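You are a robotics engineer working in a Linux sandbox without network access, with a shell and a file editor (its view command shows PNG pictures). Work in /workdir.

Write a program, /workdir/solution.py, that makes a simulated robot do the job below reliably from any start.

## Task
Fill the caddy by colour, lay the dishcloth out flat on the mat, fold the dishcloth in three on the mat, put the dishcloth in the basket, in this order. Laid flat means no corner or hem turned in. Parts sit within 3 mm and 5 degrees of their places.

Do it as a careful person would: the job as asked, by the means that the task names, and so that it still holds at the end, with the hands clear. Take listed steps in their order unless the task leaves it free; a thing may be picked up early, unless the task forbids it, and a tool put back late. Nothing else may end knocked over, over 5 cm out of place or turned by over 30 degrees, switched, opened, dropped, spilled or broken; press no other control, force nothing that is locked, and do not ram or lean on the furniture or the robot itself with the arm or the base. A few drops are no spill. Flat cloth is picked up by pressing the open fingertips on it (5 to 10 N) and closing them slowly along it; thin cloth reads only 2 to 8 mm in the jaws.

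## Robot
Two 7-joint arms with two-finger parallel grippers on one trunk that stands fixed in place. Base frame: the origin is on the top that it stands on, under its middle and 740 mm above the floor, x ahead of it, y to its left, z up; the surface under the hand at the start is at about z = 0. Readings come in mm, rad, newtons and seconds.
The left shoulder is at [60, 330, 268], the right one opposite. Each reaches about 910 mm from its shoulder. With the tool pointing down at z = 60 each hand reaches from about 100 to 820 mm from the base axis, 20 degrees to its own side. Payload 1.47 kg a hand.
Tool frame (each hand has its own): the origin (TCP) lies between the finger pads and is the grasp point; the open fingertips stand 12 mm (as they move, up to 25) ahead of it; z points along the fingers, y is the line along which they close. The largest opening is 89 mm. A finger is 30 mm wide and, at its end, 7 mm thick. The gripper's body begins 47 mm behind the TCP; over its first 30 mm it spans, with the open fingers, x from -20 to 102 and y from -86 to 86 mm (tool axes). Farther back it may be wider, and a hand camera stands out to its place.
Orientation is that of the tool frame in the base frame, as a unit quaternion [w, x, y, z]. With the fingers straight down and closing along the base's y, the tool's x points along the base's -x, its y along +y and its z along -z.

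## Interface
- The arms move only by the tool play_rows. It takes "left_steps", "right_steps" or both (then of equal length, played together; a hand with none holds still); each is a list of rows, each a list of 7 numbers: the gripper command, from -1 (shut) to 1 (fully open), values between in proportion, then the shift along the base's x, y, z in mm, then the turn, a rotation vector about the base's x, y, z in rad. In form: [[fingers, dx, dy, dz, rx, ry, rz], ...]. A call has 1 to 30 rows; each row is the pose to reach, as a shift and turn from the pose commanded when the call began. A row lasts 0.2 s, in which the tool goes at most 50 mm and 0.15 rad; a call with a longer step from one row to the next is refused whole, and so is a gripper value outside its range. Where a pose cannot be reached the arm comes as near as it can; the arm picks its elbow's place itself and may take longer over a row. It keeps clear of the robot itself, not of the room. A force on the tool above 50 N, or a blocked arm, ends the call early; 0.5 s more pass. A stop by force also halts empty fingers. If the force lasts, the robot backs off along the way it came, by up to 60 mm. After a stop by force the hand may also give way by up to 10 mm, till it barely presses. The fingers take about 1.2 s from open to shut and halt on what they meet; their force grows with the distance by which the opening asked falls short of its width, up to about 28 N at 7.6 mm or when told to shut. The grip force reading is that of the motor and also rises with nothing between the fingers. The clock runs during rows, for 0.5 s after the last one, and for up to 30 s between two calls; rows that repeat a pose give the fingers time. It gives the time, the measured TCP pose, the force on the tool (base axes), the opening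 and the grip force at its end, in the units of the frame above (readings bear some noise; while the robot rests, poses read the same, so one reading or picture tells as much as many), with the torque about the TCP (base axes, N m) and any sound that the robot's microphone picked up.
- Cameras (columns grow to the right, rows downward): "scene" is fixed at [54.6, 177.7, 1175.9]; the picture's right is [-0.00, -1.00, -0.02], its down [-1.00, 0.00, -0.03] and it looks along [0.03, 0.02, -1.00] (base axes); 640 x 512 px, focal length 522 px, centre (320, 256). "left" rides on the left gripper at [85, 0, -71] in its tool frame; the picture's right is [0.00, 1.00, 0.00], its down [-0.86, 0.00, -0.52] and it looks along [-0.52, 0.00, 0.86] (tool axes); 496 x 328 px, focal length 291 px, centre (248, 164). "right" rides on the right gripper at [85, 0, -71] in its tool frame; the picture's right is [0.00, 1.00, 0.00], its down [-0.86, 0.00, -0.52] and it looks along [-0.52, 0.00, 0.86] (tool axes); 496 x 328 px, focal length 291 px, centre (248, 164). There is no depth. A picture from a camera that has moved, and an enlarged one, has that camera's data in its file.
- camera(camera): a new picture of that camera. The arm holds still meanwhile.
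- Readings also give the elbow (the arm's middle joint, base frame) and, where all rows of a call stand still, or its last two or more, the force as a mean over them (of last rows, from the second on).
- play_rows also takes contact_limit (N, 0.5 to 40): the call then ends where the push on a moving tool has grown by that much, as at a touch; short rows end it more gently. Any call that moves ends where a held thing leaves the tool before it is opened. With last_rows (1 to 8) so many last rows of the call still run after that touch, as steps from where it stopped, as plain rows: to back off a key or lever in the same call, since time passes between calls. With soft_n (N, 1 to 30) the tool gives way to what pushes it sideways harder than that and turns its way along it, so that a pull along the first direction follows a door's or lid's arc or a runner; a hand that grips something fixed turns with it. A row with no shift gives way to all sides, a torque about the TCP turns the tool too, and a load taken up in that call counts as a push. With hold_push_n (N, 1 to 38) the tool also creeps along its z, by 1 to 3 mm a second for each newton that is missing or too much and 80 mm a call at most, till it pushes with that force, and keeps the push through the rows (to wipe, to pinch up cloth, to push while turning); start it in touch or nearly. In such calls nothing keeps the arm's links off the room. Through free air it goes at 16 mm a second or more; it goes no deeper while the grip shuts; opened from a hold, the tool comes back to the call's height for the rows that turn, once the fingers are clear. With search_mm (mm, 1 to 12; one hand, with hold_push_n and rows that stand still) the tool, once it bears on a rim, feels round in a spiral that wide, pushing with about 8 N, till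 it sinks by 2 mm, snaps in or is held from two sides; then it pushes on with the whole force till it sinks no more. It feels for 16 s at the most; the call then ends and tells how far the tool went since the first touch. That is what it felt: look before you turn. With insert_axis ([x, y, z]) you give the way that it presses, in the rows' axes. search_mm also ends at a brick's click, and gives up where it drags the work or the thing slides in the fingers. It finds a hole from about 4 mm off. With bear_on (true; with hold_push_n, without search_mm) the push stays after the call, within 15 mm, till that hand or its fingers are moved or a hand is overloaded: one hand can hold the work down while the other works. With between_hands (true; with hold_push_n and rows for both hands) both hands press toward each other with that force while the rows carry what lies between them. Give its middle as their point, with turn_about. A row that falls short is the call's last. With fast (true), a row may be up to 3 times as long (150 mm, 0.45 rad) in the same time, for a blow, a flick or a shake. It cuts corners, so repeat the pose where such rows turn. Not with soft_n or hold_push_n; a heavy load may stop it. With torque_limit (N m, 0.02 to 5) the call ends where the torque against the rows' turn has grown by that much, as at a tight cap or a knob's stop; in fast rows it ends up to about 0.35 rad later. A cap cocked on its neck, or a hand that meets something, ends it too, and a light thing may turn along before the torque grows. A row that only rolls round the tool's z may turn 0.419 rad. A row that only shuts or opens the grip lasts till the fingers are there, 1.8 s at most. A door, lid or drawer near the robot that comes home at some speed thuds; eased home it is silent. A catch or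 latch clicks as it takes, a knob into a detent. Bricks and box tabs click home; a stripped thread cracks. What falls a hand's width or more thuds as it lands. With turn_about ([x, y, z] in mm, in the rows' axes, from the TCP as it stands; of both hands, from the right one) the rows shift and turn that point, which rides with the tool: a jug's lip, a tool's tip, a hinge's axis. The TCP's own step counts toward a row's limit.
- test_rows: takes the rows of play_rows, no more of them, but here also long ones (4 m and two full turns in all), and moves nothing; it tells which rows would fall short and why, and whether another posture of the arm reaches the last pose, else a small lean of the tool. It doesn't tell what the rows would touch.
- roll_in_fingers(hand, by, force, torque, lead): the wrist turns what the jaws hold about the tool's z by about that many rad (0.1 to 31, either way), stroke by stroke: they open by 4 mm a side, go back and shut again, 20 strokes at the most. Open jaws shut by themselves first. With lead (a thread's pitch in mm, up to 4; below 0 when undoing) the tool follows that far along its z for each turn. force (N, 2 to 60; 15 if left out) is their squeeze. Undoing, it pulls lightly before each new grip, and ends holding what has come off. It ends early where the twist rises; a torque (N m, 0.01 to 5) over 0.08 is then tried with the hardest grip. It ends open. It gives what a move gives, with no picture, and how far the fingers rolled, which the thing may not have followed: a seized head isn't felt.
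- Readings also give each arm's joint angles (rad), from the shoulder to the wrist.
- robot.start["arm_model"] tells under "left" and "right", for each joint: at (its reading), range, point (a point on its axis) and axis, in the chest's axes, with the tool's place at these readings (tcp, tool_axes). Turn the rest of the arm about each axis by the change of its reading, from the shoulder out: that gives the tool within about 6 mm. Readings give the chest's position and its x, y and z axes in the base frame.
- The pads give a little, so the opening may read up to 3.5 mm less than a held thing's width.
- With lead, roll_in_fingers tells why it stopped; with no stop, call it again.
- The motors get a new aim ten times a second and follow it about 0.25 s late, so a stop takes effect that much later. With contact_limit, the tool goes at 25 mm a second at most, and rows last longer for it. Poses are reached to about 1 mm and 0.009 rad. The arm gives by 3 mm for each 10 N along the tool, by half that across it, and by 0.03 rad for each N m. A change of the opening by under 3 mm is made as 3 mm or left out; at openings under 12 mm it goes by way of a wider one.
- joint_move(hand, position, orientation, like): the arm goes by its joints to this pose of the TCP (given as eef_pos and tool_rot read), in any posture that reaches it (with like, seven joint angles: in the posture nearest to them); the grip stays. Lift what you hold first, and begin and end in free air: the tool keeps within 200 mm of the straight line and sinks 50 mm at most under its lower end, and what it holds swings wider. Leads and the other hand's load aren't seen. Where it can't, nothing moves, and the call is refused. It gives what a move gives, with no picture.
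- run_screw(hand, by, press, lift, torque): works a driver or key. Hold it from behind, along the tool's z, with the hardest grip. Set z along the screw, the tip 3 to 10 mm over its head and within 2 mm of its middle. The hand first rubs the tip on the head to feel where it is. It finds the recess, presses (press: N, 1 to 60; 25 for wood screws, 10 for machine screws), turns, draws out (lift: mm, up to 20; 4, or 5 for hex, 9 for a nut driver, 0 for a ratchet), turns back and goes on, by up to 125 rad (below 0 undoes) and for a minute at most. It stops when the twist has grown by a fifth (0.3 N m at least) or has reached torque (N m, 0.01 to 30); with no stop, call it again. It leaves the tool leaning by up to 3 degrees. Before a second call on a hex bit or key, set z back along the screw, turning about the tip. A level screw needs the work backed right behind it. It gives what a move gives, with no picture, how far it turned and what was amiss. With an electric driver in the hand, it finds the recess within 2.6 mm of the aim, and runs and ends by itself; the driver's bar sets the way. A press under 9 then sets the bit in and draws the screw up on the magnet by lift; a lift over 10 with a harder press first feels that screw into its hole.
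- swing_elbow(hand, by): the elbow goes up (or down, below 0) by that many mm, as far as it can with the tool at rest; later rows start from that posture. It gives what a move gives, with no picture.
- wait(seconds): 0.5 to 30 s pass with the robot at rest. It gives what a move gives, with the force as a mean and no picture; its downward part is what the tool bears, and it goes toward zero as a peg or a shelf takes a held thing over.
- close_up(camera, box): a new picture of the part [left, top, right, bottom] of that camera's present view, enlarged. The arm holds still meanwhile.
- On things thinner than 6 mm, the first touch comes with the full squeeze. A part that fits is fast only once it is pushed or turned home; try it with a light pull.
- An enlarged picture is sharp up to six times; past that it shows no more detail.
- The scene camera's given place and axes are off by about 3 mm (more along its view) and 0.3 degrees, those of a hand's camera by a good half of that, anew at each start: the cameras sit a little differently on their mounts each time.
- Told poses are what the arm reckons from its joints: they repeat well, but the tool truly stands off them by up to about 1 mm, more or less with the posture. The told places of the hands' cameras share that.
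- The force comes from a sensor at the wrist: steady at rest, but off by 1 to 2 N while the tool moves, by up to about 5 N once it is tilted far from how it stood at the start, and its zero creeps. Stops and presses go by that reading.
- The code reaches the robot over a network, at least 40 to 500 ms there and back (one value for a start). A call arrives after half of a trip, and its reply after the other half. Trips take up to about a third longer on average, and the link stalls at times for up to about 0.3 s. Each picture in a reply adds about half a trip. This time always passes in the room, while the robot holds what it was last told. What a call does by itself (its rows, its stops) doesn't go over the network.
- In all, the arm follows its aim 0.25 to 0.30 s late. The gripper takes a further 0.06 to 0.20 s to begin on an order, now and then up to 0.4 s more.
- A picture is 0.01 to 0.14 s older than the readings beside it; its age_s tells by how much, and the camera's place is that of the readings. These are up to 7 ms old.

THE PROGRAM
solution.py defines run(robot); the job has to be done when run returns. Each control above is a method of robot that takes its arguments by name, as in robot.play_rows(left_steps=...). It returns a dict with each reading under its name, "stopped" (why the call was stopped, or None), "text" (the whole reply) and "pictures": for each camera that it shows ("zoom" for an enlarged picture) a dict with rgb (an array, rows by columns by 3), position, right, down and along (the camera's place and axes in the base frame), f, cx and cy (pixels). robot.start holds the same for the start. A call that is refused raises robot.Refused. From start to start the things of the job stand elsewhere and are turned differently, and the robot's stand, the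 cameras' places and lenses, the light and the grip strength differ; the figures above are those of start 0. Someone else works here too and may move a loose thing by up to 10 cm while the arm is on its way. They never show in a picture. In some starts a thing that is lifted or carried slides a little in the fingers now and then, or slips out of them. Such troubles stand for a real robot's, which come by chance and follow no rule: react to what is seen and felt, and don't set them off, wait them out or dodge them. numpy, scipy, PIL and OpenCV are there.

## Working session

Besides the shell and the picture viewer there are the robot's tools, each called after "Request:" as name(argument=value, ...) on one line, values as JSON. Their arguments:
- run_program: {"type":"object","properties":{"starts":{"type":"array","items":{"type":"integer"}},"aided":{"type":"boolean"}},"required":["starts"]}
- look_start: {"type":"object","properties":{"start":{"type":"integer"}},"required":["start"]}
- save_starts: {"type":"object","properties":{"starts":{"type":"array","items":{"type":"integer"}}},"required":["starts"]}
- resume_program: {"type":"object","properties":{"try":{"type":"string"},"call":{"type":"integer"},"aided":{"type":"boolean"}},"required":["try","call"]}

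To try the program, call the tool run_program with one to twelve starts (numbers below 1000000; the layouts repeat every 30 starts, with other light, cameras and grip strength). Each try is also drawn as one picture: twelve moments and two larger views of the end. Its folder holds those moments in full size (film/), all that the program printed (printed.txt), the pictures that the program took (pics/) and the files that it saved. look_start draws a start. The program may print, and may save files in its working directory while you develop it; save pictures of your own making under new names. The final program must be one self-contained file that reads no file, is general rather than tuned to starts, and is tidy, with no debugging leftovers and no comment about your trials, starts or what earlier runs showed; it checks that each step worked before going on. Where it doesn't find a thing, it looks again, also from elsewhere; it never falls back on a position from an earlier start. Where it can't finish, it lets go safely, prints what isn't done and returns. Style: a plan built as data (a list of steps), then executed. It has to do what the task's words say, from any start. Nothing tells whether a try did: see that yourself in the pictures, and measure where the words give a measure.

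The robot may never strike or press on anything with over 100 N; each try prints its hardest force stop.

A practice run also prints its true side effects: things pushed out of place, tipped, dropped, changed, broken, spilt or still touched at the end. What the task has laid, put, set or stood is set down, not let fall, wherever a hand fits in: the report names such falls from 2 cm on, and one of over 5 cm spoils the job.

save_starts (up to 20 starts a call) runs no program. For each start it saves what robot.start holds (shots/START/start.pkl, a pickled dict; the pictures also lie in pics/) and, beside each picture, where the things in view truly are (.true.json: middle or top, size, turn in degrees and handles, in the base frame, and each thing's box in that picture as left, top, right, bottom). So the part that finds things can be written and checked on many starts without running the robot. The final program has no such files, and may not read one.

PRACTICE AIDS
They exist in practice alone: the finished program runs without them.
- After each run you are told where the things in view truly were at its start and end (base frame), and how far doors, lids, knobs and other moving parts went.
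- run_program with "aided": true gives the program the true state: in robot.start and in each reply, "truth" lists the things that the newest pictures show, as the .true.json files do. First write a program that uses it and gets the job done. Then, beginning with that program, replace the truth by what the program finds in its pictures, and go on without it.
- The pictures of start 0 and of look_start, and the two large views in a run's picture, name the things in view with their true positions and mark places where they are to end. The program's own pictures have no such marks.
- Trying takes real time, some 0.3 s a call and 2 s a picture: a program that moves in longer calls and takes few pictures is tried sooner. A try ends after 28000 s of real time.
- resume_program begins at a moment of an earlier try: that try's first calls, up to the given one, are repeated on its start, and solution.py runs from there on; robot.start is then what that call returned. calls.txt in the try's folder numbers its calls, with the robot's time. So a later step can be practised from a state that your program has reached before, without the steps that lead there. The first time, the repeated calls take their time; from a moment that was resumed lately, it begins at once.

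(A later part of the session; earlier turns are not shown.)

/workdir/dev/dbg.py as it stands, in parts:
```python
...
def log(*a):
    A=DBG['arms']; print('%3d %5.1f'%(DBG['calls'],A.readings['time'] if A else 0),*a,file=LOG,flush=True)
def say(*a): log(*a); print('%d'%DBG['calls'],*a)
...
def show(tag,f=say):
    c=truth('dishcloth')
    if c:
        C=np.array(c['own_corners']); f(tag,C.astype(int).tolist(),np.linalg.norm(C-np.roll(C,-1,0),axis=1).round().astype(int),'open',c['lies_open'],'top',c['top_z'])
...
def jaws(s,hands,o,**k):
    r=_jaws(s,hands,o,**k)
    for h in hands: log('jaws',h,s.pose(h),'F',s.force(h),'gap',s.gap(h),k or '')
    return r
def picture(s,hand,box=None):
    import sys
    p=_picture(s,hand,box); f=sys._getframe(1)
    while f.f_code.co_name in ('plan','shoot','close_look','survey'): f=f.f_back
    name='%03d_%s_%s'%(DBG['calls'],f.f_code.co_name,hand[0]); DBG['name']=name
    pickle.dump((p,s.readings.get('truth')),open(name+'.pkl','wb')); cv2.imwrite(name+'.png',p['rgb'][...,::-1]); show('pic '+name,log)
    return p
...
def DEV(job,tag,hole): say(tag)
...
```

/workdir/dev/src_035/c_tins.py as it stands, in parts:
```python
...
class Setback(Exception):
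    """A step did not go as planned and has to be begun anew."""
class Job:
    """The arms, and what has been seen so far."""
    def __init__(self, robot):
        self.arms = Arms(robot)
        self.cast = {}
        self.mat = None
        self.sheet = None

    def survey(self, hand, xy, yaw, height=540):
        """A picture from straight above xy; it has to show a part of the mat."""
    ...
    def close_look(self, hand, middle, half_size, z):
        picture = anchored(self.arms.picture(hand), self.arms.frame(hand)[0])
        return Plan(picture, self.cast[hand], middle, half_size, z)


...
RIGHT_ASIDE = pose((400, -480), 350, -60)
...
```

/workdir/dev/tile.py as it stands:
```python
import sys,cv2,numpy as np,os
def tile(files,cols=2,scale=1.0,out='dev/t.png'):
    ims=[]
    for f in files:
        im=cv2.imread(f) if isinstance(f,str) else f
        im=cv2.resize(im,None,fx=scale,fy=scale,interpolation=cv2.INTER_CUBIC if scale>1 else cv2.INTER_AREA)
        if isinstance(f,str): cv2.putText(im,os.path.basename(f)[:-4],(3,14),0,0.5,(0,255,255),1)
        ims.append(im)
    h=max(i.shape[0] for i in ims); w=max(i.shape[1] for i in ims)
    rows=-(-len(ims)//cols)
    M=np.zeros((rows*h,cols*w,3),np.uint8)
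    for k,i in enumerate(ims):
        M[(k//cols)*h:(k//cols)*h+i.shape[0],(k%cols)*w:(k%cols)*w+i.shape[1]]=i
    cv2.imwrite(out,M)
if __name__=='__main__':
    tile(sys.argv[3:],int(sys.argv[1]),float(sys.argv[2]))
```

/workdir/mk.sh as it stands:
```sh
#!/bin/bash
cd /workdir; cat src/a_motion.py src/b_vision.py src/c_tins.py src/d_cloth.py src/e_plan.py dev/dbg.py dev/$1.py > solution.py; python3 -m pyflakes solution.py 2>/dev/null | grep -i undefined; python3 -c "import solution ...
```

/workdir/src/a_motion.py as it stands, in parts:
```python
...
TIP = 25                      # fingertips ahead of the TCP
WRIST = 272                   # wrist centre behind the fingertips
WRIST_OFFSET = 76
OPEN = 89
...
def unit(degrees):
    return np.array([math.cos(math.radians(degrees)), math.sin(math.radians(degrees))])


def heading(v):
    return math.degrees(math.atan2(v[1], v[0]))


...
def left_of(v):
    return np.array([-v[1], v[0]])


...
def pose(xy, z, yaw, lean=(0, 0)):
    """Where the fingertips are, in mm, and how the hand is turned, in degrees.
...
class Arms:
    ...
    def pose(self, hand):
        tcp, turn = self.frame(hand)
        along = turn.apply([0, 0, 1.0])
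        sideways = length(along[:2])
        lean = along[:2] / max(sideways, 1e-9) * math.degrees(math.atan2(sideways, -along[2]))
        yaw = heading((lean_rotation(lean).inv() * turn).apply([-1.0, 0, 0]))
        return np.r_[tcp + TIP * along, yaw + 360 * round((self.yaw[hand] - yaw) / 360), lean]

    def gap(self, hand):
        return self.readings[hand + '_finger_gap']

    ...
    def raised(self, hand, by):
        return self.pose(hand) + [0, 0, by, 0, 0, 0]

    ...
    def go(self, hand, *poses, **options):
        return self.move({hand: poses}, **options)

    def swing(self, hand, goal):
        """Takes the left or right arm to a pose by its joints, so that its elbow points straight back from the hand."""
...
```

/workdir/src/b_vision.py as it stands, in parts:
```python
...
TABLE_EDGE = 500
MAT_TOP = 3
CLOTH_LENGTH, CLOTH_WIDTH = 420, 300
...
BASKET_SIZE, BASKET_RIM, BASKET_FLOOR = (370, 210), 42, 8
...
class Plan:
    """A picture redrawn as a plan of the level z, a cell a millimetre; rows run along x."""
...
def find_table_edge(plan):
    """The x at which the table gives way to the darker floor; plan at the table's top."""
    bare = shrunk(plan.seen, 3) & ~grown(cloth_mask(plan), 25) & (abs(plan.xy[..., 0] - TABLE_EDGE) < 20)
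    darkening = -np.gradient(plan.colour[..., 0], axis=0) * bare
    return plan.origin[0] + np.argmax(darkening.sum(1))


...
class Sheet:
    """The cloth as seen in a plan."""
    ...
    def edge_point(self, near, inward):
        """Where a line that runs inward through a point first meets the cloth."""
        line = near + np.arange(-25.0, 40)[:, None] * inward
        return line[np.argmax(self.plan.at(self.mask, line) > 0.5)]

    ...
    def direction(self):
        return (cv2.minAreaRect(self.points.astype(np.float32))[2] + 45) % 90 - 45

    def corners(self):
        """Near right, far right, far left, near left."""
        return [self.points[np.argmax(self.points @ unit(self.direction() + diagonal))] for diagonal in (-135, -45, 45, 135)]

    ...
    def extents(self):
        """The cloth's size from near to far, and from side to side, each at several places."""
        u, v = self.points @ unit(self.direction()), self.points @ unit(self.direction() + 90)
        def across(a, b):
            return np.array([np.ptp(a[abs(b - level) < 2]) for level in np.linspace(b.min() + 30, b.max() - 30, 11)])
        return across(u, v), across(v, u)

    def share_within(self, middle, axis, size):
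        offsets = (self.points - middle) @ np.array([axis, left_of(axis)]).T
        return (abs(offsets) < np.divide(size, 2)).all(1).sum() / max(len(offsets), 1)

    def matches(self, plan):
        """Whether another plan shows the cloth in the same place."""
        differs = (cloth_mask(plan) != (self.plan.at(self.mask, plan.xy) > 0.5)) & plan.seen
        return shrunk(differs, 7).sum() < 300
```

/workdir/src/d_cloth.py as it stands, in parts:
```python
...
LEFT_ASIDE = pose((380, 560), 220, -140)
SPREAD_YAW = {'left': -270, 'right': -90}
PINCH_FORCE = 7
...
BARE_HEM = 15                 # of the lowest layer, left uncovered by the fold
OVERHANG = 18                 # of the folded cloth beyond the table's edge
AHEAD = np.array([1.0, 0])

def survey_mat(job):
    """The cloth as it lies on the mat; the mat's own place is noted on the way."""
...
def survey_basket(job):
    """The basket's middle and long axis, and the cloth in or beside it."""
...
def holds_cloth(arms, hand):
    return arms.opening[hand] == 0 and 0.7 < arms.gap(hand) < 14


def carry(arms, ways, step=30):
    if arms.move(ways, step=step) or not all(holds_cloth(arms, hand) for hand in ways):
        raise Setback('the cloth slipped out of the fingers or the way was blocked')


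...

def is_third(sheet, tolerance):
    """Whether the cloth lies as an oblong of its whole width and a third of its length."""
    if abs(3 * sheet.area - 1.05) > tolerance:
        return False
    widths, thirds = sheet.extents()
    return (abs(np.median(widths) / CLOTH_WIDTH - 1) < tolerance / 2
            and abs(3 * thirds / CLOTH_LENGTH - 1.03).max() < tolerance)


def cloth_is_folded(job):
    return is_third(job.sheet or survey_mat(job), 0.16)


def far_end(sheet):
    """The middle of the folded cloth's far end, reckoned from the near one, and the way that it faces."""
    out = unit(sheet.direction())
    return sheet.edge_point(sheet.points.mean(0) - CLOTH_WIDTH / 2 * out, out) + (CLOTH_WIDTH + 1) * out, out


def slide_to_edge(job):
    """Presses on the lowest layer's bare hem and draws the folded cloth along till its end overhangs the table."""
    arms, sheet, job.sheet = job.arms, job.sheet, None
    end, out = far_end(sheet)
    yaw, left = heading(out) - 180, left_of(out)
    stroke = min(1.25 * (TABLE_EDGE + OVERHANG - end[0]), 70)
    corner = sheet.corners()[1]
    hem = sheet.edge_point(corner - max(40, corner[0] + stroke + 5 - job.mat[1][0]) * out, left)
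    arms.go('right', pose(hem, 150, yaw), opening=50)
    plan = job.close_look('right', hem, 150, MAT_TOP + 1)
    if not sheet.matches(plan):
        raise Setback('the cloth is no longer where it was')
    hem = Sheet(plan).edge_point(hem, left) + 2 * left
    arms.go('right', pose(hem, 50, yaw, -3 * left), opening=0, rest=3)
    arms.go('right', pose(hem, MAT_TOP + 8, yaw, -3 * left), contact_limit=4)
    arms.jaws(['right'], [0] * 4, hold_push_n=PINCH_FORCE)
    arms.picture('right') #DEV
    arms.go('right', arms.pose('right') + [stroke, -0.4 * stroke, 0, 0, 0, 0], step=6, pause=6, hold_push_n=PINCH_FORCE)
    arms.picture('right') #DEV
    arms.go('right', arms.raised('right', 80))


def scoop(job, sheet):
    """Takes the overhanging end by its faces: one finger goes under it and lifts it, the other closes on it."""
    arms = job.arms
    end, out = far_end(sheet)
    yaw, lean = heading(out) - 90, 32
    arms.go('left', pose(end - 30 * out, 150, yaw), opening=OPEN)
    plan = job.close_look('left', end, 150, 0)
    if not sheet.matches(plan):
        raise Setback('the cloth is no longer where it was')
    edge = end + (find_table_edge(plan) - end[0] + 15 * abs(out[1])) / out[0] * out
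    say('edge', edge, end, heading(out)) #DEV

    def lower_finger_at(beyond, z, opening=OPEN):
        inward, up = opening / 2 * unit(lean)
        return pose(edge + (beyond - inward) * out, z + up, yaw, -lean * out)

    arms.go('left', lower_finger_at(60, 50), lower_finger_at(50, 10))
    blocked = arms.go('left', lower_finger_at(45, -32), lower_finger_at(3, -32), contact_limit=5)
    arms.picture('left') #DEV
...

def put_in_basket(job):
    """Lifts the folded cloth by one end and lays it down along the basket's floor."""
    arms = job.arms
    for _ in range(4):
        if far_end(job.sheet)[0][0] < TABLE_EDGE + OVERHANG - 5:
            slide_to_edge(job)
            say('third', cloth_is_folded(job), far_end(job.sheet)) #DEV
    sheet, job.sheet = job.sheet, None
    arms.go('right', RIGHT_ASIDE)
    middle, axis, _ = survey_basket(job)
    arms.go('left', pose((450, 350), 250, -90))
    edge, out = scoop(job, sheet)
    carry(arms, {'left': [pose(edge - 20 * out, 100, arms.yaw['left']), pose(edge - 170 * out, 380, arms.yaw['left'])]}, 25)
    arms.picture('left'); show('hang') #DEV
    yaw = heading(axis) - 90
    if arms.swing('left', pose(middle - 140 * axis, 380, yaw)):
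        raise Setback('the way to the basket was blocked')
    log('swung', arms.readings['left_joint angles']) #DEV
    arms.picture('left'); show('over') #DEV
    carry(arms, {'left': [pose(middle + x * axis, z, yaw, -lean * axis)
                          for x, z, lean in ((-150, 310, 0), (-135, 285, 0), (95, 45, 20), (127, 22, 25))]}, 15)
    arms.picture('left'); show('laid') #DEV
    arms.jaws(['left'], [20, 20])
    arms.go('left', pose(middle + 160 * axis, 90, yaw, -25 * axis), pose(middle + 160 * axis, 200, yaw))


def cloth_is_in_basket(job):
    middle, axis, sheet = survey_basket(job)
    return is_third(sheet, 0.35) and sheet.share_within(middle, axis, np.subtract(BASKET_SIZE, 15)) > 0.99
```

View /workdir/dev/t.png

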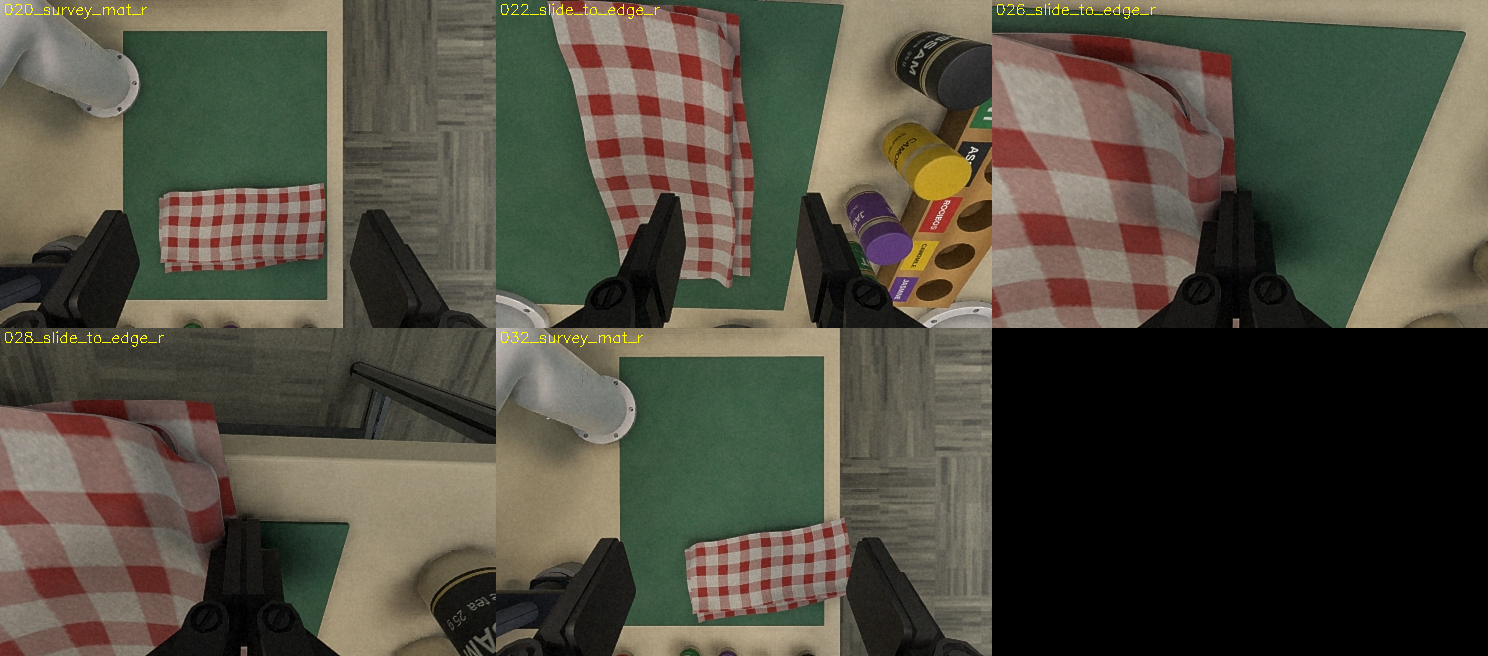

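```bash
cd /workdir && python3 - <<'E'
import re
s=open('src/d_cloth.py').read()
a=s.index("def slide_to_edge(job):"); b=s.index("def put_in_basket(job):")
new='''def slide_to_edge(job):
    """Presses on the lowest layer's bare hem and draws the folded cloth along till its end overhangs the table."""
    arms, sheet, job.sheet = job.arms, job.sheet, None
    end, out = far_end(sheet)
    yaw, left = heading(out) - 180, left_of(out)
    stroke = min(TABLE_EDGE + OVERHANG - end[0] + 16, 90)
    corner = sheet.corners()[1]
    hem = sheet.edge_point(corner - max(40, corner[0] + stroke + 20 - TABLE_EDGE) * out, left)
    arms.go('right', pose(hem, 150, yaw), opening=50)
    plan = job.close_look('right', hem, 150, MAT_TOP + 1)
    if not sheet.matches(plan):
        raise Setback('the cloth is no longer where it was')
    hem = Sheet(plan).edge_point(hem, left) + 2 * left
    arms.go('right', pose(hem, 50, yaw, -3 * left), opening=0, rest=3)
    arms.go('right', pose(hem, MAT_TOP + 8, yaw, -3 * left), contact_limit=4)
    arms.jaws(['right'], [0] * 4, hold_push_n=PINCH_FORCE)
    arms.go('right', arms.pose('right') + [stroke, -0.55 * stroke, 0, 0, 0, 0], step=6, pause=6, hold_push_n=PINCH_FORCE)
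    arms.picture('right') #DEV
    arms.go('right', arms.raised('right', 80))


def scoop(job, sheet):
    """Takes the overhanging end by its faces: one finger goes under it and lifts it, the other closes on it."""
    arms = job.arms
    end, out = far_end(sheet)
    yaw, lean = heading(out) - 90, 32
    arms.go('left', pose(end - 30 * out, 150, yaw), opening=OPEN)
    plan = job.close_look('left', end, 150, 0)
    if not sheet.matches(plan):
        raise Setback('the cloth is no longer where it was')
    edge = end + (find_table_edge(plan) - end[0] + 15 * abs(out[1])) / out[0] * out
    say('edge', edge, end, heading(out)) #DEV
    side_view(arms, edge) #DEV

    def lower_finger_at(beyond, z, opening=OPEN):
        inward, up = opening / 2 * unit(lean)
        return pose(edge + (beyond - inward) * out, z + up, yaw, -lean * out)

    arms.go('left', lower_finger_at(60, 50), lower_finger_at(50, 10))
    blocked = arms.go('left', lower_finger_at(45, -40), lower_finger_at(3, -40), contact_limit=5)
    side_view(arms) #DEV
    blocked = blocked or arms.go('left', lower_finger_at(3, 5), contact_limit=5)
    side_view(arms) #DEV
    blocked = blocked or arms.go('left', lower_finger_at(-5, 7), contact_limit=5)
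    side_view(arms) #DEV
    if not blocked:
        arms.go('left', lower_finger_at(-8, 7, 0), step=4, shutting=True, rest=4)
    side_view(arms); arms.picture('left'); say('scooped', arms.gap('left')) #DEV
    if not holds_cloth(arms, 'left'):
        arms.jaws(['left'], [OPEN])
        arms.go('left', lower_finger_at(60, 10), lower_finger_at(60, 100))
        raise Setback('the end of the folded cloth was not caught')
    arms.go('left', arms.raised('left', 50)); side_view(arms); arms.go('right', arms.raised('right', 200), RIGHT_ASIDE) #DEV
    return edge, out


'''
s=s[:a]+new+s[b:]
s=s.replace("OVERHANG = 18 ","OVERHANG = 24 ").replace("TABLE_EDGE + OVERHANG - 5","TABLE_EDGE + OVERHANG - 7")
open('src/d_cloth.py','w').write(s)
E
cat >> dev/dbg.py <<'E'
SIDE=[False]
def side_view(arms, edge=None):
    if not SIDE[0]: return
    if edge is not None:
        arms.go('right', pose((540,-330),300,-200), pose((545,edge[1]-190),130,-270,(0,30)), pose((545,edge[1]-150),-25,-270,(0,52)) if False else pose((545,edge[1]-170),15,-270,(0,45)), opening=OPEN)
    arms.picture('right')
E
cat > dev/x7.py <<'E'
@guarded
def run(robot):
    SIDE[0]=True
    job=Job(robot); job.mat=np.array([[93,-66],[466,426.]]); DBG['laid']=True
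    say('folded',cloth_is_folded(job)); put_in_basket(job); say('in',cloth_is_in_basket(job))
E
./mk.sh x7
```

```text
(no output)
```

Request:
resume_program(try="040_start2", call=65, aided=true)

```text
start 2: the program ran to its end; ended at 269 s after 48 calls; force stops 0; side effects: none; picture: runs/041_start2/film.png
truly, at the start (base frame, mm): mint tin middle [222.0, -125.0, 36.0], turned 125.0 degrees; assam tin middle [437.0, -134.0, 36.0], turned 47.0 degrees; rooibos tin middle [99.0, -135.0, 36.0], turned 158.0 degrees; camomile tin middle [365.0, -145.0, 36.0], turned 90.0 degrees; jasmine tin middle [291.0, -129.0, 36.0], turned 105.0 degrees; dishcloth middle [264.0, 593.0, 23.0], its own corners [[139.0, 510.0, 9.0], [384.0, 547.0, 13.0], [388.0, 680.0, 9.0], [137.0, 658.0, 9.0]], 32% lying open; cloth basket top [237.0, 595.0, 8.0], turned 92.0 degrees; basket middle [237.0, 595.0, 21.0], turned 92.0 degrees; tea caddy middle [295.0, -225.0, 14.0], turned 90.0 degrees
truly, at the end (base frame, mm): mint tin middle [222.0, -125.0, 36.0], turned 125.0 degrees; assam tin middle [437.0, -134.0, 36.0], turned 47.0 degrees; rooibos tin middle [99.0, -135.0, 36.0], turned 158.0 degrees; camomile tin middle [365.0, -145.0, 36.0], turned 90.0 degrees; jasmine tin middle [291.0, -129.0, 36.0], turned 105.0 degrees; dishcloth middle [250.0, 587.0, 15.0], its own corners [[392.0, 678.0, 9.0], [364.0, 583.0, 9.0], [156.0, 499.0, 10.0], [108.0, 629.0, 26.0]], 34% lying open; mat top [280.0, 180.0, 3.0], turned 90.0 degrees; cloth basket top [237.0, 595.0, 8.0], turned 92.0 degrees; basket middle [237.0, 595.0, 21.0], turned 92.0 degrees
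3 ([299, 305, 307, 139, 148, 152, 756], 0.35) [[462, 146, 4], [460, 7, 4], [171, -18, 9], [176, 128, 36]] [139 290 149 288] open 0.38 top 36.0
3 folded True
14 ([264, 273, 274, 139, 143, 149, 671], 0.31) [[518, 115, -9], [513, -24, -25], [243, -64, 10], [239, 75, 35]] [140 275 141 285] open 0.36 top 35.0
14 third False (array([522.6,  40.7]), array([1. , 0.1]))
20 edge [501.9  38.1] [522.6  40.7] 7.125016689300537
33 scooped 4.0
39 hang [[337, 94, 409], [371, -31, 389], [342, -55, 106], [287, 69, 127]] [131 285 137 287] open 0.06 top 415.0
41 over [[110, 672, 393], [137, 582, 383], [141, 491, 119], [64, 613, 121]] [ 94 279 144 282] open 0.07 top 414.0
44 laid [[386, 677, 40], [364, 583, 9], [156, 499, 10], [108, 629, 25]] [101 224 139 283] open 0.32 top 54.0
48 B ([297, 306, 309, 132, 137, 141, 722], 0.33) [[392, 678, 9], [364, 583, 9], [156, 499, 10], [108, 629, 26]] [ 99 224 139 289] open 0.34 top 36.0
48 in True
```

```bash
cd /workdir && R=runs/041_start2 && python3 dev/tile.py 3 1 $R/*side_view_r.png $R/*put_in_basket_l.png $R/048*.png && ls $R | tr '\n' ' '
```

```text
003_survey_mat_r.pkl 003_survey_mat_r.png 005_slide_to_edge_r.pkl 005_slide_to_edge_r.png 010_slide_to_edge_r.pkl 010_slide_to_edge_r.png 014_survey_mat_r.pkl 014_survey_mat_r.png 017_survey_basket_l.pkl 017_survey_basket_l.png 020_scoop_l.pkl 020_scoop_l.png 023_side_view_r.pkl 023_side_view_r.png 026_side_view_r.pkl 026_side_view_r.png 028_side_view_r.pkl 028_side_view_r.png 030_side_view_r.pkl 030_side_view_r.png 032_side_view_r.pkl 032_side_view_r.png 033_scoop_l.pkl 033_scoop_l.png 035_side_view_r.pkl 035_side_view_r.png 039_put_in_basket_l.pkl 039_put_in_basket_l.png 041_put_in_basket_l.pkl 041_put_in_basket_l.png 044_put_in_basket_l.pkl 044_put_in_basket_l.png 048_survey_basket_l.pkl 048_survey_basket_l.png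 calls.txt film film.png log.txt pics printed.txt solution.py 
```

View /workdir/dev/t.png

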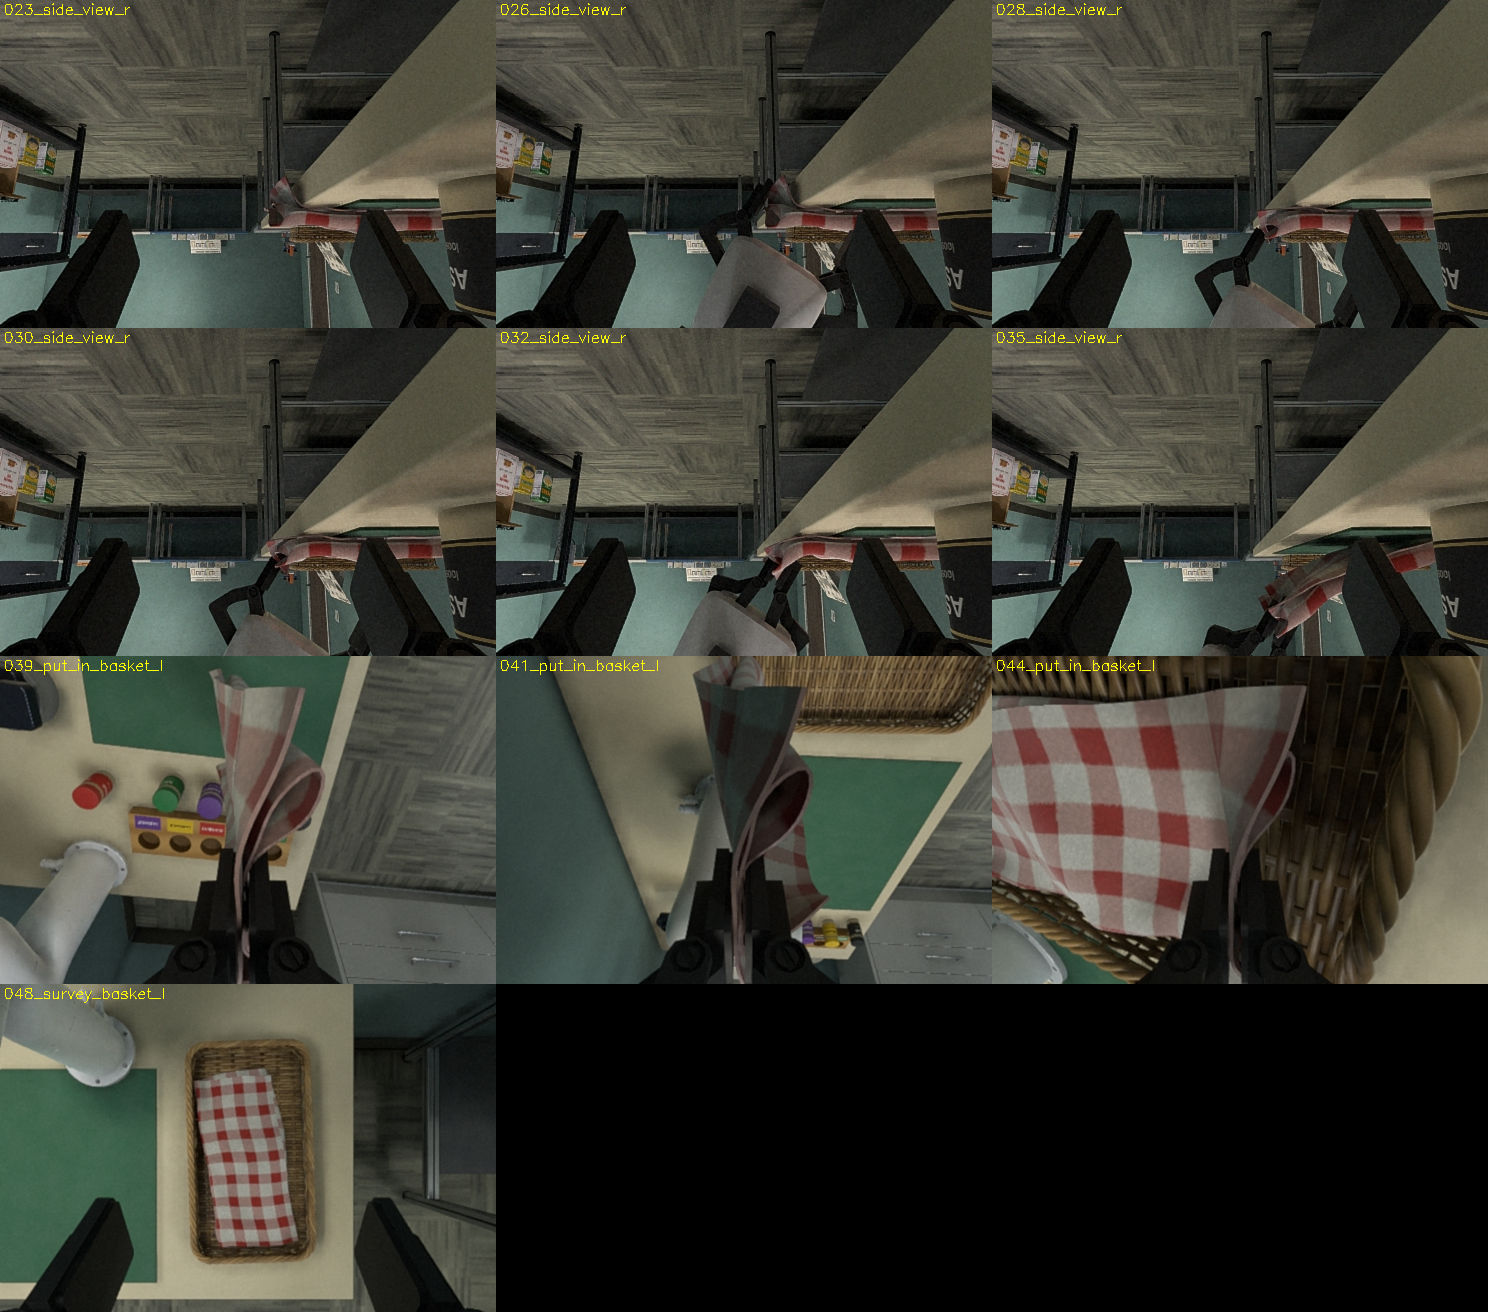

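```bash
cd /workdir && python3 - <<'E'
s=open('src/d_cloth.py').read()
a=s.index("def is_third(sheet, tolerance):")
new='''def is_third(sheet, tolerance):
    """Whether the cloth lies as an oblong of its whole width and a third of its length; one end may overhang."""
    if not 0.26 < sheet.area < 0.41:
        return False
    widths, thirds = sheet.extents()
    unseen = 2 * OVERHANG if sheet.points[:, 0].max() > TABLE_EDGE - 8 else 0
    return (-unseen - 24 < np.median(widths) - CLOTH_WIDTH < 24
            and abs(3 * thirds / CLOTH_LENGTH - 1.03).max() < tolerance)


def cloth_is_folded(job):
    return is_third(job.sheet or survey_mat(job), 0.16)


def far_end(sheet):
    """The middle of the folded cloth's far end, reckoned from the near one, and the way that it faces."""
    out = unit(sheet.direction())
    return sheet.edge_point(sheet.points.mean(0) - CLOTH_WIDTH / 2 * out, out) + (CLOTH_WIDTH + 1) * out, out


def slide(job, by):
    """Presses on the lowest layer's bare hem and draws the folded cloth toward the table's edge."""
    arms, sheet, job.sheet = job.arms, job.sheet, None
    out, stroke, corner = unit(sheet.direction()), min(by + 16, 90), sheet.corners()[1]
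    yaw, left = heading(out) - 180, left_of(out)
    hem = sheet.edge_point(corner - max(40, corner[0] + stroke + 20 - TABLE_EDGE) * out, left)
    arms.go('right', pose(hem, 150, yaw), opening=50)
    plan = job.close_look('right', hem, 150, MAT_TOP + 1)
    if not sheet.matches(plan):
        raise Setback('the cloth is no longer where it was')
    hem = Sheet(plan).edge_point(hem, left) + 2 * left
    arms.go('right', pose(hem, 50, yaw, -3 * left), opening=0, rest=3)
    arms.go('right', pose(hem, MAT_TOP + 8, yaw, -3 * left), contact_limit=4)
    arms.jaws(['right'], [0] * 4, hold_push_n=PINCH_FORCE)
    arms.go('right', arms.pose('right') + [stroke, -0.55 * stroke, 0, 0, 0, 0], step=6, pause=6, hold_push_n=PINCH_FORCE)
    arms.picture('right') #DEV
    arms.go('right', arms.raised('right', 80))


def slide_to_edge(job):
    for _ in range(4):
        missing = TABLE_EDGE + job.overhang - far_end(job.sheet)[0][0]
        log('missing', missing) #DEV
        if missing < 7:
            return
        slide(job, missing)
        if not cloth_is_folded(job):
            raise Setback('the fold came apart')
    raise Setback('the folded cloth does not come to the edge of the table')


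def scoop(job):
    """Takes the overhanging end by its faces: one finger goes under it and lifts it, the other closes on it."""
    arms, sheet, job.sheet = job.arms, job.sheet, None
    end, out = far_end(sheet)
    yaw, lean = heading(out) - 90, 32
    arms.go('left', pose((450, 350), 250, -90), pose(end - 30 * out, 150, yaw), opening=OPEN)
    plan = job.close_look('left', end, 150, 0)
    if not sheet.matches(plan):
        raise Setback('the cloth is no longer where it was')
    edge = end + (find_table_edge(plan) - end[0] + 15 * abs(out[1])) / out[0] * out
    log('edge', edge, end, heading(out)) #DEV

    def lower_finger_at(beyond, z, opening=OPEN):
        inward, up = opening / 2 * unit(lean)
        return pose(edge + (beyond - inward) * out, z + up, yaw, -lean * out)

    arms.go('left', lower_finger_at(60, 50), lower_finger_at(50, 10))
    if not arms.go('left', *(lower_finger_at(*at) for at in ((45, -40), (3, -40), (3, 5), (-5, 7))), contact_limit=5):
        arms.go('left', lower_finger_at(-8, 7, 0), step=4, shutting=True, rest=4)
    arms.picture('left'); say('scooped', arms.gap('left'), end, round(heading(out))) #DEV
    if not holds_cloth(arms, 'left') or arms.gap('left') < THREE_LAYERS:
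        arms.jaws(['left'], [20])
        arms.go('left', lower_finger_at(50, 15, 20), lower_finger_at(50, 100, 20), step=15)
        job.overhang += 8
        raise Setback('the end of the folded cloth was not caught whole')
    carry(arms, {'left': [pose(edge - 20 * out, 100, yaw), pose(edge - 170 * out, 350, yaw)]}, 25)


def put_in_basket(job):
    """Lifts the folded cloth by one end and lays it down along the basket's floor."""
    arms = job.arms
    slide_to_edge(job)
    arms.go('right', RIGHT_ASIDE)
    middle, axis, _ = survey_basket(job)
    scoop(job)
    arms.picture('left'); show('hang',log) #DEV

    def along_basket(*stations):
        return [pose(middle + x * axis, z, heading(axis) - 90, -lean * axis) for x, z, lean in stations]

    if arms.swing('left', *along_basket((-150, 350, 0))):
        raise Setback('the way to the basket was blocked')
    log('swung', arms.readings['left_joint angles']) #DEV
    arms.picture('left'); show('over %s'%arms.pose('left')[:2]) #DEV
    carry(arms, {'left': along_basket((-168, 310, 0), (-165, 265, 0), (40, 120, 20), (108, 60, 32))}, 15)
    arms.picture('left'); show('taut',log) #DEV
    carry(arms, {'left': along_basket((108, 22, 32))}, 6)
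    arms.picture('left'); show('laid',log) #DEV
    arms.jaws(['left'], [20, 20])
    arms.go('left', *along_basket((135, 45, 32), (160, 90, 25), (160, 200, 0)), step=20)


def cloth_is_in_basket(job):
    middle, axis, sheet = survey_basket(job)
    return is_third(sheet, 0.22) and sheet.share_within(middle, axis, np.subtract(BASKET_SIZE, 10)) > 0.99
'''
s=s[:a]+new
s=s.replace("OVERHANG = 24 ","OVERHANG = 26 ").replace("AHEAD = np.array([1.0, 0])","THREE_LAYERS = 2.8            # the least that the jaws read on the whole folded cloth\nAHEAD = np.array([1.0, 0])")
open('src/d_cloth.py','w').write(s)
s=open('src/c_tins.py').read()
s=s.replace("        self.sheet = None\n","        self.sheet = None\n        self.overhang = OVERHANG\n",1)
open('src/c_tins.py','w').write(s)
E
./mk.sh x7
```

```text
(no output)
```

Request:
resume_program(try="040_start2", call=65, aided=true)

```text
start 2: the program ran to its end; ended at 250 s after 37 calls; force stops 0; side effects: none; picture: runs/042_start2/film.png
truly, at the start (base frame, mm): mint tin middle [222.0, -125.0, 36.0], turned 125.0 degrees; assam tin middle [437.0, -134.0, 36.0], turned 47.0 degrees; rooibos tin middle [99.0, -135.0, 36.0], turned 158.0 degrees; camomile tin middle [365.0, -145.0, 36.0], turned 90.0 degrees; jasmine tin middle [291.0, -129.0, 36.0], turned 105.0 degrees; dishcloth middle [264.0, 593.0, 23.0], its own corners [[139.0, 510.0, 9.0], [384.0, 547.0, 13.0], [388.0, 680.0, 9.0], [137.0, 658.0, 9.0]], 32% lying open; cloth basket top [237.0, 595.0, 8.0], turned 92.0 degrees; basket middle [237.0, 595.0, 21.0], turned 92.0 degrees; tea caddy middle [295.0, -225.0, 14.0], turned 90.0 degrees
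truly, at the end (base frame, mm): mint tin middle [222.0, -125.0, 36.0], turned 125.0 degrees; assam tin middle [437.0, -134.0, 36.0], turned 47.0 degrees; rooibos tin middle [99.0, -135.0, 36.0], turned 158.0 degrees; camomile tin middle [365.0, -145.0, 36.0], turned 90.0 degrees; jasmine tin middle [291.0, -129.0, 36.0], turned 105.0 degrees; dishcloth middle [191.0, 548.0, 23.0], its own corners [[389.0, 666.0, 9.0], [176.0, 549.0, 9.0], [211.0, 484.0, 4.0], [100.0, 624.0, 10.0]], 34% lying open; mat top [280.0, 180.0, 3.0], turned 90.0 degrees; cloth basket top [237.0, 595.0, 8.0], turned 92.0 degrees; basket middle [237.0, 595.0, 21.0], turned 92.0 degrees
3 ([300, 304, 307, 139, 147, 152, 777], 0.35) [[462, 146, 4], [460, 7, 4], [171, -18, 9], [176, 128, 36]] [139 290 149 288] open 0.38 top 36.0
3 folded True
15 ([260, 265, 266, 140, 146, 151, 752], 0.31) [[522, 109, -19], [510, -29, -31], [248, -62, 9], [247, 83, 36]] [139 267 147 282] open 0.36 top 36.0
24 scooped 3.6 [529.3  30.8] 3
28 over [ 87.8 590. ] [[112, 663, 347], [171, 562, 77], [204, 486, 1], [113, 606, 99]] [294 112 180 254] open 0.15 top 371.0
37 B ([200, 288, 291, 67, 129, 156, 1446], 0.32) [[389, 666, 9], [176, 549, 9], [211, 484, 4], [100, 624, 10]] [243  74 179 292] open 0.34 top 76.0
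37 in False
```

```bash
cd /workdir && R=runs/042_start2 && python3 dev/tile.py 3 1 $R/015*.png $R/*scoop_l.png $R/*put_in_basket_l.png $R/037*.png && tail -22 $R/log.txt | cut -c1-200
```

```text
 22 214.2 move left [458.4  25.9  30.5 -86.7 -31.9  -1.7] F [ 1.   0.2 -0.9] gap 88.8 q 0.59 0.74 -0.12 1.51 0.36 1.41 1.97
 23 218.1 move left [493.4  28.9   7.4 -86.5 -32.   -1.9] F [ 0.6  0.3 -0.9] gap 3.6 q 0.55 0.88 -0.11 1.32 0.36 1.45 1.95
 24 218.1 pic 024_scoop_l [[526, 91, -8], [513, -30, -31], [248, -62, 10], [252, 83, 35]] [124 270 147 277] open 0.35 top 35.0
 24 218.1 scooped 3.6 [529.3  30.8] 3
 25 222.9 move left [331.   19.1 350.2 -86.6   0.3  -0.2] F [ 0.  -0.3 -0.5] gap 3.1 q 0.94 -0.22 -0.07 1.85 -0.02 1.50 2.50
 26 222.9 pic 026_put_in_basket_l [[358, 89, 358], [350, 2, 61], [269, -12, 14], [330, 77, 103]] [310  95 140 257] open 0.1 top 371.0
 26 222.9 hang [[358, 89, 358], [350, 2, 61], [269, -12, 14], [330, 77, 103]] [310  95 140 257] open 0.1 top 371.0
 27 227.2 swung [-1.414, -0.506, -0.037, 2.063, -0.012, 1.799, 0.162]
 28 227.2 pic 028_put_in_basket_l [[112, 663, 347], [171, 562, 77], [204, 486, 1], [113, 606, 99]] [294 112 180 254] open 0.15 top 371.0
 28 227.2 over [ 87.8 590. ] [[112, 663, 347], [171, 562, 77], [204, 486, 1], [113, 606, 99]] [294 112 180 254] open 0.15 top 371.0
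 30 236.6 move left [345.4 600.6  59.7 -88.1 -32.2  -1.4] F [ 0.9  0.4 -1.1] gap 3.1 q -1.10 0.43 0.56 2.00 -0.48 1.34 1.33
 31 236.6 pic 031_put_in_basket_l [[373, 667, 48], [176, 549, 9], [210, 485, 3], [100, 624, 10]] [233  73 177 279] open 0.32 top 76.0
 31 236.6 taut [[373, 667, 48], [176, 549, 9], [210, 485, 3], [100, 624, 10]] [233  73 177 279] open 0.32 top 76.0
 32 240.0 move left [346.3 599.3  22.3 -88.1 -31.8  -1.2] F [ 1.   0.3 -1. ] gap 3.1 q -1.07 0.50 0.53 2.02 -0.53 1.26 1.38
 33 240.0 pic 033_put_in_basket_l [[378, 654, 9], [176, 549, 9], [211, 484, 4], [100, 624, 10]] [228  74 179 280] open 0.32 top 76.0
 33 240.0 laid [[378, 654, 9], [176, 549, 9], [211, 484, 4], [100, 624, 10]] [228  74 179 280] open 0.32 top 76.0
 34 242.0 jaws left [346.2 599.1  22.4 -88.1 -31.8  -1.2] F [ 1.   0.4 -1.1] gap 20.4 
 35 245.9 move left [398.2 601.4 199.  -88.1  -0.    0.2] F [-0.1 -0.1 -0.2] gap 20.4 q -1.26 -0.14 0.56 2.18 0.08 1.08 0.86
 36 249.6 move left [252.4 590.1 394.3   0.1 -30.9  -0.4] F [ 0.8 -0.1 -0.9] gap 88.8 q -1.56 -0.20 0.80 1.67 -0.25 1.99 2.29
 37 249.6 pic 037_survey_basket_l [[389, 666, 9], [176, 549, 9], [211, 484, 4], [100, 624, 10]] [243  74 179 292] open 0.34 top 76.0
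 37 249.6 B ([200, 288, 291, 67, 129, 156, 1446], 0.32) [[389, 666, 9], [176, 549, 9], [211, 484, 4], [100, 624, 10]] [243  74 179 292] open 0.34 top 76.0
 37 249.6 in False
```

View /workdir/dev/t.png

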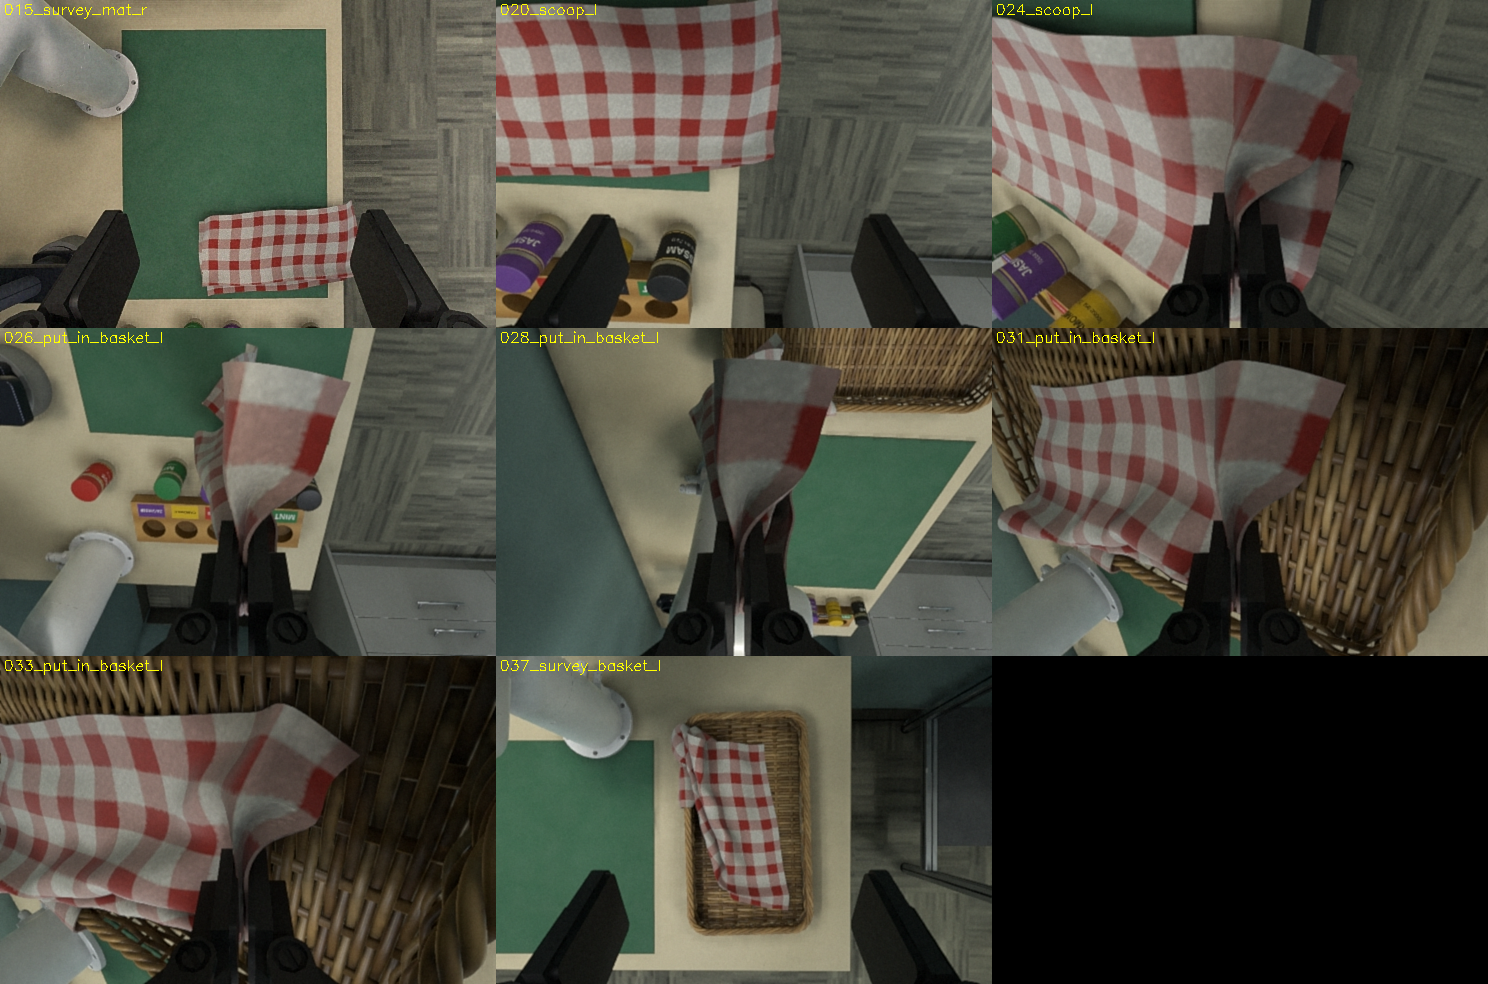

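```bash
cd /workdir && python3 - <<'E'
s=open('src/d_cloth.py').read()
a=s.index("def scoop(job):"); b=s.index("def put_in_basket(job):")
new='''def scoop(job):
    """Takes the overhanging end by its faces: one finger goes under it and lifts it, the other closes on it."""
    arms, sheet, job.sheet = job.arms, job.sheet, None
    end, out = far_end(sheet)
    yaw = heading(out) - 90
    arms.go('left', pose((450, 350), 250, -90), pose(end - 30 * out, 150, yaw), opening=OPEN)
    plan = job.close_look('left', end, 150, 0)
    if not sheet.matches(plan):
        raise Setback('the cloth is no longer where it was')
    edge = end + (find_table_edge(plan) - end[0] + 15 * abs(out[1])) / out[0] * out
    log('edge', edge, end, heading(out)) #DEV

    def lower_finger_at(beyond, z, opening=OPEN, lean=42):
        inward, up = opening / 2 * unit(lean) + OPEN_SHORTER * (opening / OPEN) ** 2 * unit(lean - 90)
        return pose(edge + (beyond - inward) * out, z + up, yaw, -lean * out)

    arms.go('left', lower_finger_at(30, 60), lower_finger_at(30, 20))
    under = ((28, -30), (18, -45), (4, -45), (4, 8), (-3, 11))
    if not arms.go('left', *(lower_finger_at(*at) for at in under), contact_limit=5):
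        arms.picture('left') #DEV
        arms.go('left', lower_finger_at(-6, 11, 0, 38), step=4, shutting=True, rest=4)
    arms.picture('left'); say('scooped', arms.gap('left'), end, round(heading(out))) #DEV
    if holds_cloth(arms, 'left'):
        carry(arms, {'left': [lower_finger_at(-15, 45, 0, 25), lower_finger_at(-85, 90, 0, 0)]}, 15)
        left_behind = Plan(arms.picture('right'), job.cast['right'], edge + [5, 0], (25, 110), 0)
        show('lifted') #DEV
        if not job.test:
            return carry(arms, {'left': [lower_finger_at(-170, 350, 0, 0)]}, 25)
        arms.go('left', lower_finger_at(-15, 45, 0, 25), lower_finger_at(-6, 11, 0, 38), step=15)
    arms.jaws(['left'], [20])
    arms.go('left', lower_finger_at(30, 15, 20, 30), lower_finger_at(40, 100, 20, 20), step=15)
    raise Setback('the end of the folded cloth was not caught whole')


'''
s=s[:a]+new+s[b:]
s=s.replace("-0.55 * stroke","-0.5 * stroke").replace("OVERHANG = 26 ","OVERHANG = 21 ")
s=s.replace("""    arms.go('right', RIGHT_ASIDE)
    middle, axis, _ = survey_basket(job)
    scoop(job)
""","""    arms.go('right', EDGE_VIEW)
    middle, axis, _ = survey_basket(job)
    scoop(job)
""").replace("SPREAD_YAW =","EDGE_VIEW = pose((515, -230), 280, -180 - 90, (0, -5))\nSPREAD_YAW =",1)
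s=s.replace("EDGE_VIEW = pose((515, -230), 280, -180 - 90, (0, -5))","EDGE_VIEW = pose((520, -170), 260, -270)")
open('src/d_cloth.py','w').write(s)
s=open('src/a_motion.py').read()
s=s.replace("< 610)","< 625)").replace("WRIST = 272 ","OPEN_SHORTER = 13             # by so much less when the jaws are wide open\nWRIST = 272 ")
open('src/a_motion.py','w').write(s)
E
cat > dev/x7.py <<'E'
@guarded
def run(robot):
    job=Job(robot); job.mat=np.array([[93,-66],[466,426.]]); DBG['laid']=True; job.test=True
    survey_basket(job); cloth_is_folded(job)
    for o in (13,22,30,38):
        job.overhang=o
        m=TABLE_EDGE+o-far_end(job.sheet)[0][0]
        if m>3: slide(job,m-4); say('folded',cloth_is_folded(job))
        job.arms.go('right',EDGE_VIEW)
        try: scoop(job)
        except Setback as e: say(e)
        job.arms.go('left',pose((450,350),250,-90)); say('folded',cloth_is_folded(job))
E
./mk.sh x7
```

```text
(no output)
```

Request:
resume_program(try="040_start2", call=65, aided=true)

```text
start 2: the program ran to its end; ended at 441 s after 111 calls; force stops 0; side effects: none; picture: runs/043_start2/film.png
truly, at the start (base frame, mm): mint tin middle [222.0, -125.0, 36.0], turned 125.0 degrees; assam tin middle [437.0, -134.0, 36.0], turned 47.0 degrees; rooibos tin middle [99.0, -135.0, 36.0], turned 158.0 degrees; camomile tin middle [365.0, -145.0, 36.0], turned 90.0 degrees; jasmine tin middle [291.0, -129.0, 36.0], turned 105.0 degrees; dishcloth middle [264.0, 593.0, 23.0], its own corners [[139.0, 510.0, 9.0], [384.0, 547.0, 13.0], [388.0, 680.0, 9.0], [137.0, 658.0, 9.0]], 32% lying open; cloth basket top [237.0, 595.0, 8.0], turned 92.0 degrees; basket middle [237.0, 595.0, 21.0], turned 92.0 degrees; tea caddy middle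 [295.0, -225.0, 14.0], turned 90.0 degrees
truly, at the end (base frame, mm): mint tin middle [222.0, -125.0, 36.0], turned 125.0 degrees; assam tin middle [437.0, -134.0, 36.0], turned 47.0 degrees; rooibos tin middle [99.0, -135.0, 36.0], turned 158.0 degrees; camomile tin middle [365.0, -145.0, 36.0], turned 90.0 degrees; jasmine tin middle [291.0, -129.0, 36.0], turned 105.0 degrees; dishcloth middle [377.0, 21.0, 6.0], its own corners [[519.0, 99.0, -43.0], [461.0, 7.0, 4.0], [176.0, -8.0, 4.0], [292.0, 25.0, 25.0]], 37% lying open; mat top [280.0, 180.0, 3.0], turned 90.0 degrees; cloth basket top [237.0, 595.0, 8.0], turned 92.0 degrees; basket middle [237.0, 595.0, 21.0], turned 92.0 degrees
5 ([298, 305, 306, 139, 147, 152, 780], 0.35) [[462, 146, 4], [460, 7, 4], [171, -18, 9], [176, 128, 36]] [139 290 149 288] open 0.38 top 36.0
16 ([301, 305, 307, 132, 137, 146, 594], 0.34) [[460, 151, 4], [461, 8, 4], [171, -18, 9], [178, 112, 22]] [143 291 131 285] open 0.35 top 25.0
16 folded True
24 scooped 0.0 [464.4  75.2] 6
26 the end of the folded cloth was not caught whole
30 ([300, 304, 306, 132, 137, 146, 575], 0.34) [[460, 151, 4], [461, 8, 4], [171, -18, 9], [178, 112, 22]] [143 291 131 285] open 0.35 top 25.0
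30 folded True
41 ([297, 316, 319, 138, 143, 150, 710], 0.36) [[463, 153, 4], [461, 7, 4], [174, -18, 14], [188, 79, 31]] [146 288  99 286] open 0.36 top 31.0
41 folded True
49 scooped 0.0 [462.8  76.3] 11
51 the end of the folded cloth was not caught whole
55 ([297, 317, 319, 138, 145, 149, 652], 0.36) [[463, 153, 4], [461, 7, 4], [174, -18, 14], [188, 79, 31]] [146 288  99 286] open 0.36 top 31.0
55 folded True
66 ([249, 271, 339, 44, 150, 156, 728], 0.34) [[511, 116, -13], [461, 7, 4], [173, -17, 12], [269, 24, 24]] [121 289 105 262] open 0.38 top 39.0
66 folded False
74 scooped 2.7 [518.2  59.4] 15
76 lifted [[430, 78, 121], [461, 7, 4], [173, -17, 12], [270, 23, 24]] [140 289 106 195] open 0.34 top 121.0
79 the end of the folded cloth was not caught whole
83 ([250, 271, 341, 43, 151, 161, 881], 0.34) [[511, 110, -21], [461, 7, 4], [173, -17, 12], [270, 23, 24]] [117 289 106 260] open 0.39 top 37.0
83 folded False
94 ([242, 273, 339, 35, 156, 163, 747], 0.34) [[504, 99, -37], [461, 7, 4], [170, -17, 5], [280, 21, 25]] [110 292 118 245] open 0.39 top 36.0
94 folded False
102 scooped 8.0 [520.7  58.3] 15
104 lifted [[422, 68, 109], [461, 7, 4], [174, -11, 4], [288, 25, 25]] [128 288 121 164] open 0.3 top 129.0
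107 the end of the folded cloth was not caught whole
111 ([235, 257, 329, 34, 154, 159, 892], 0.33) [[519, 99, -43], [461, 7, 4], [176, -8, 4], [292, 25, 25]] [118 285 122 248] open 0.37 top 36.0
111 folded False
```

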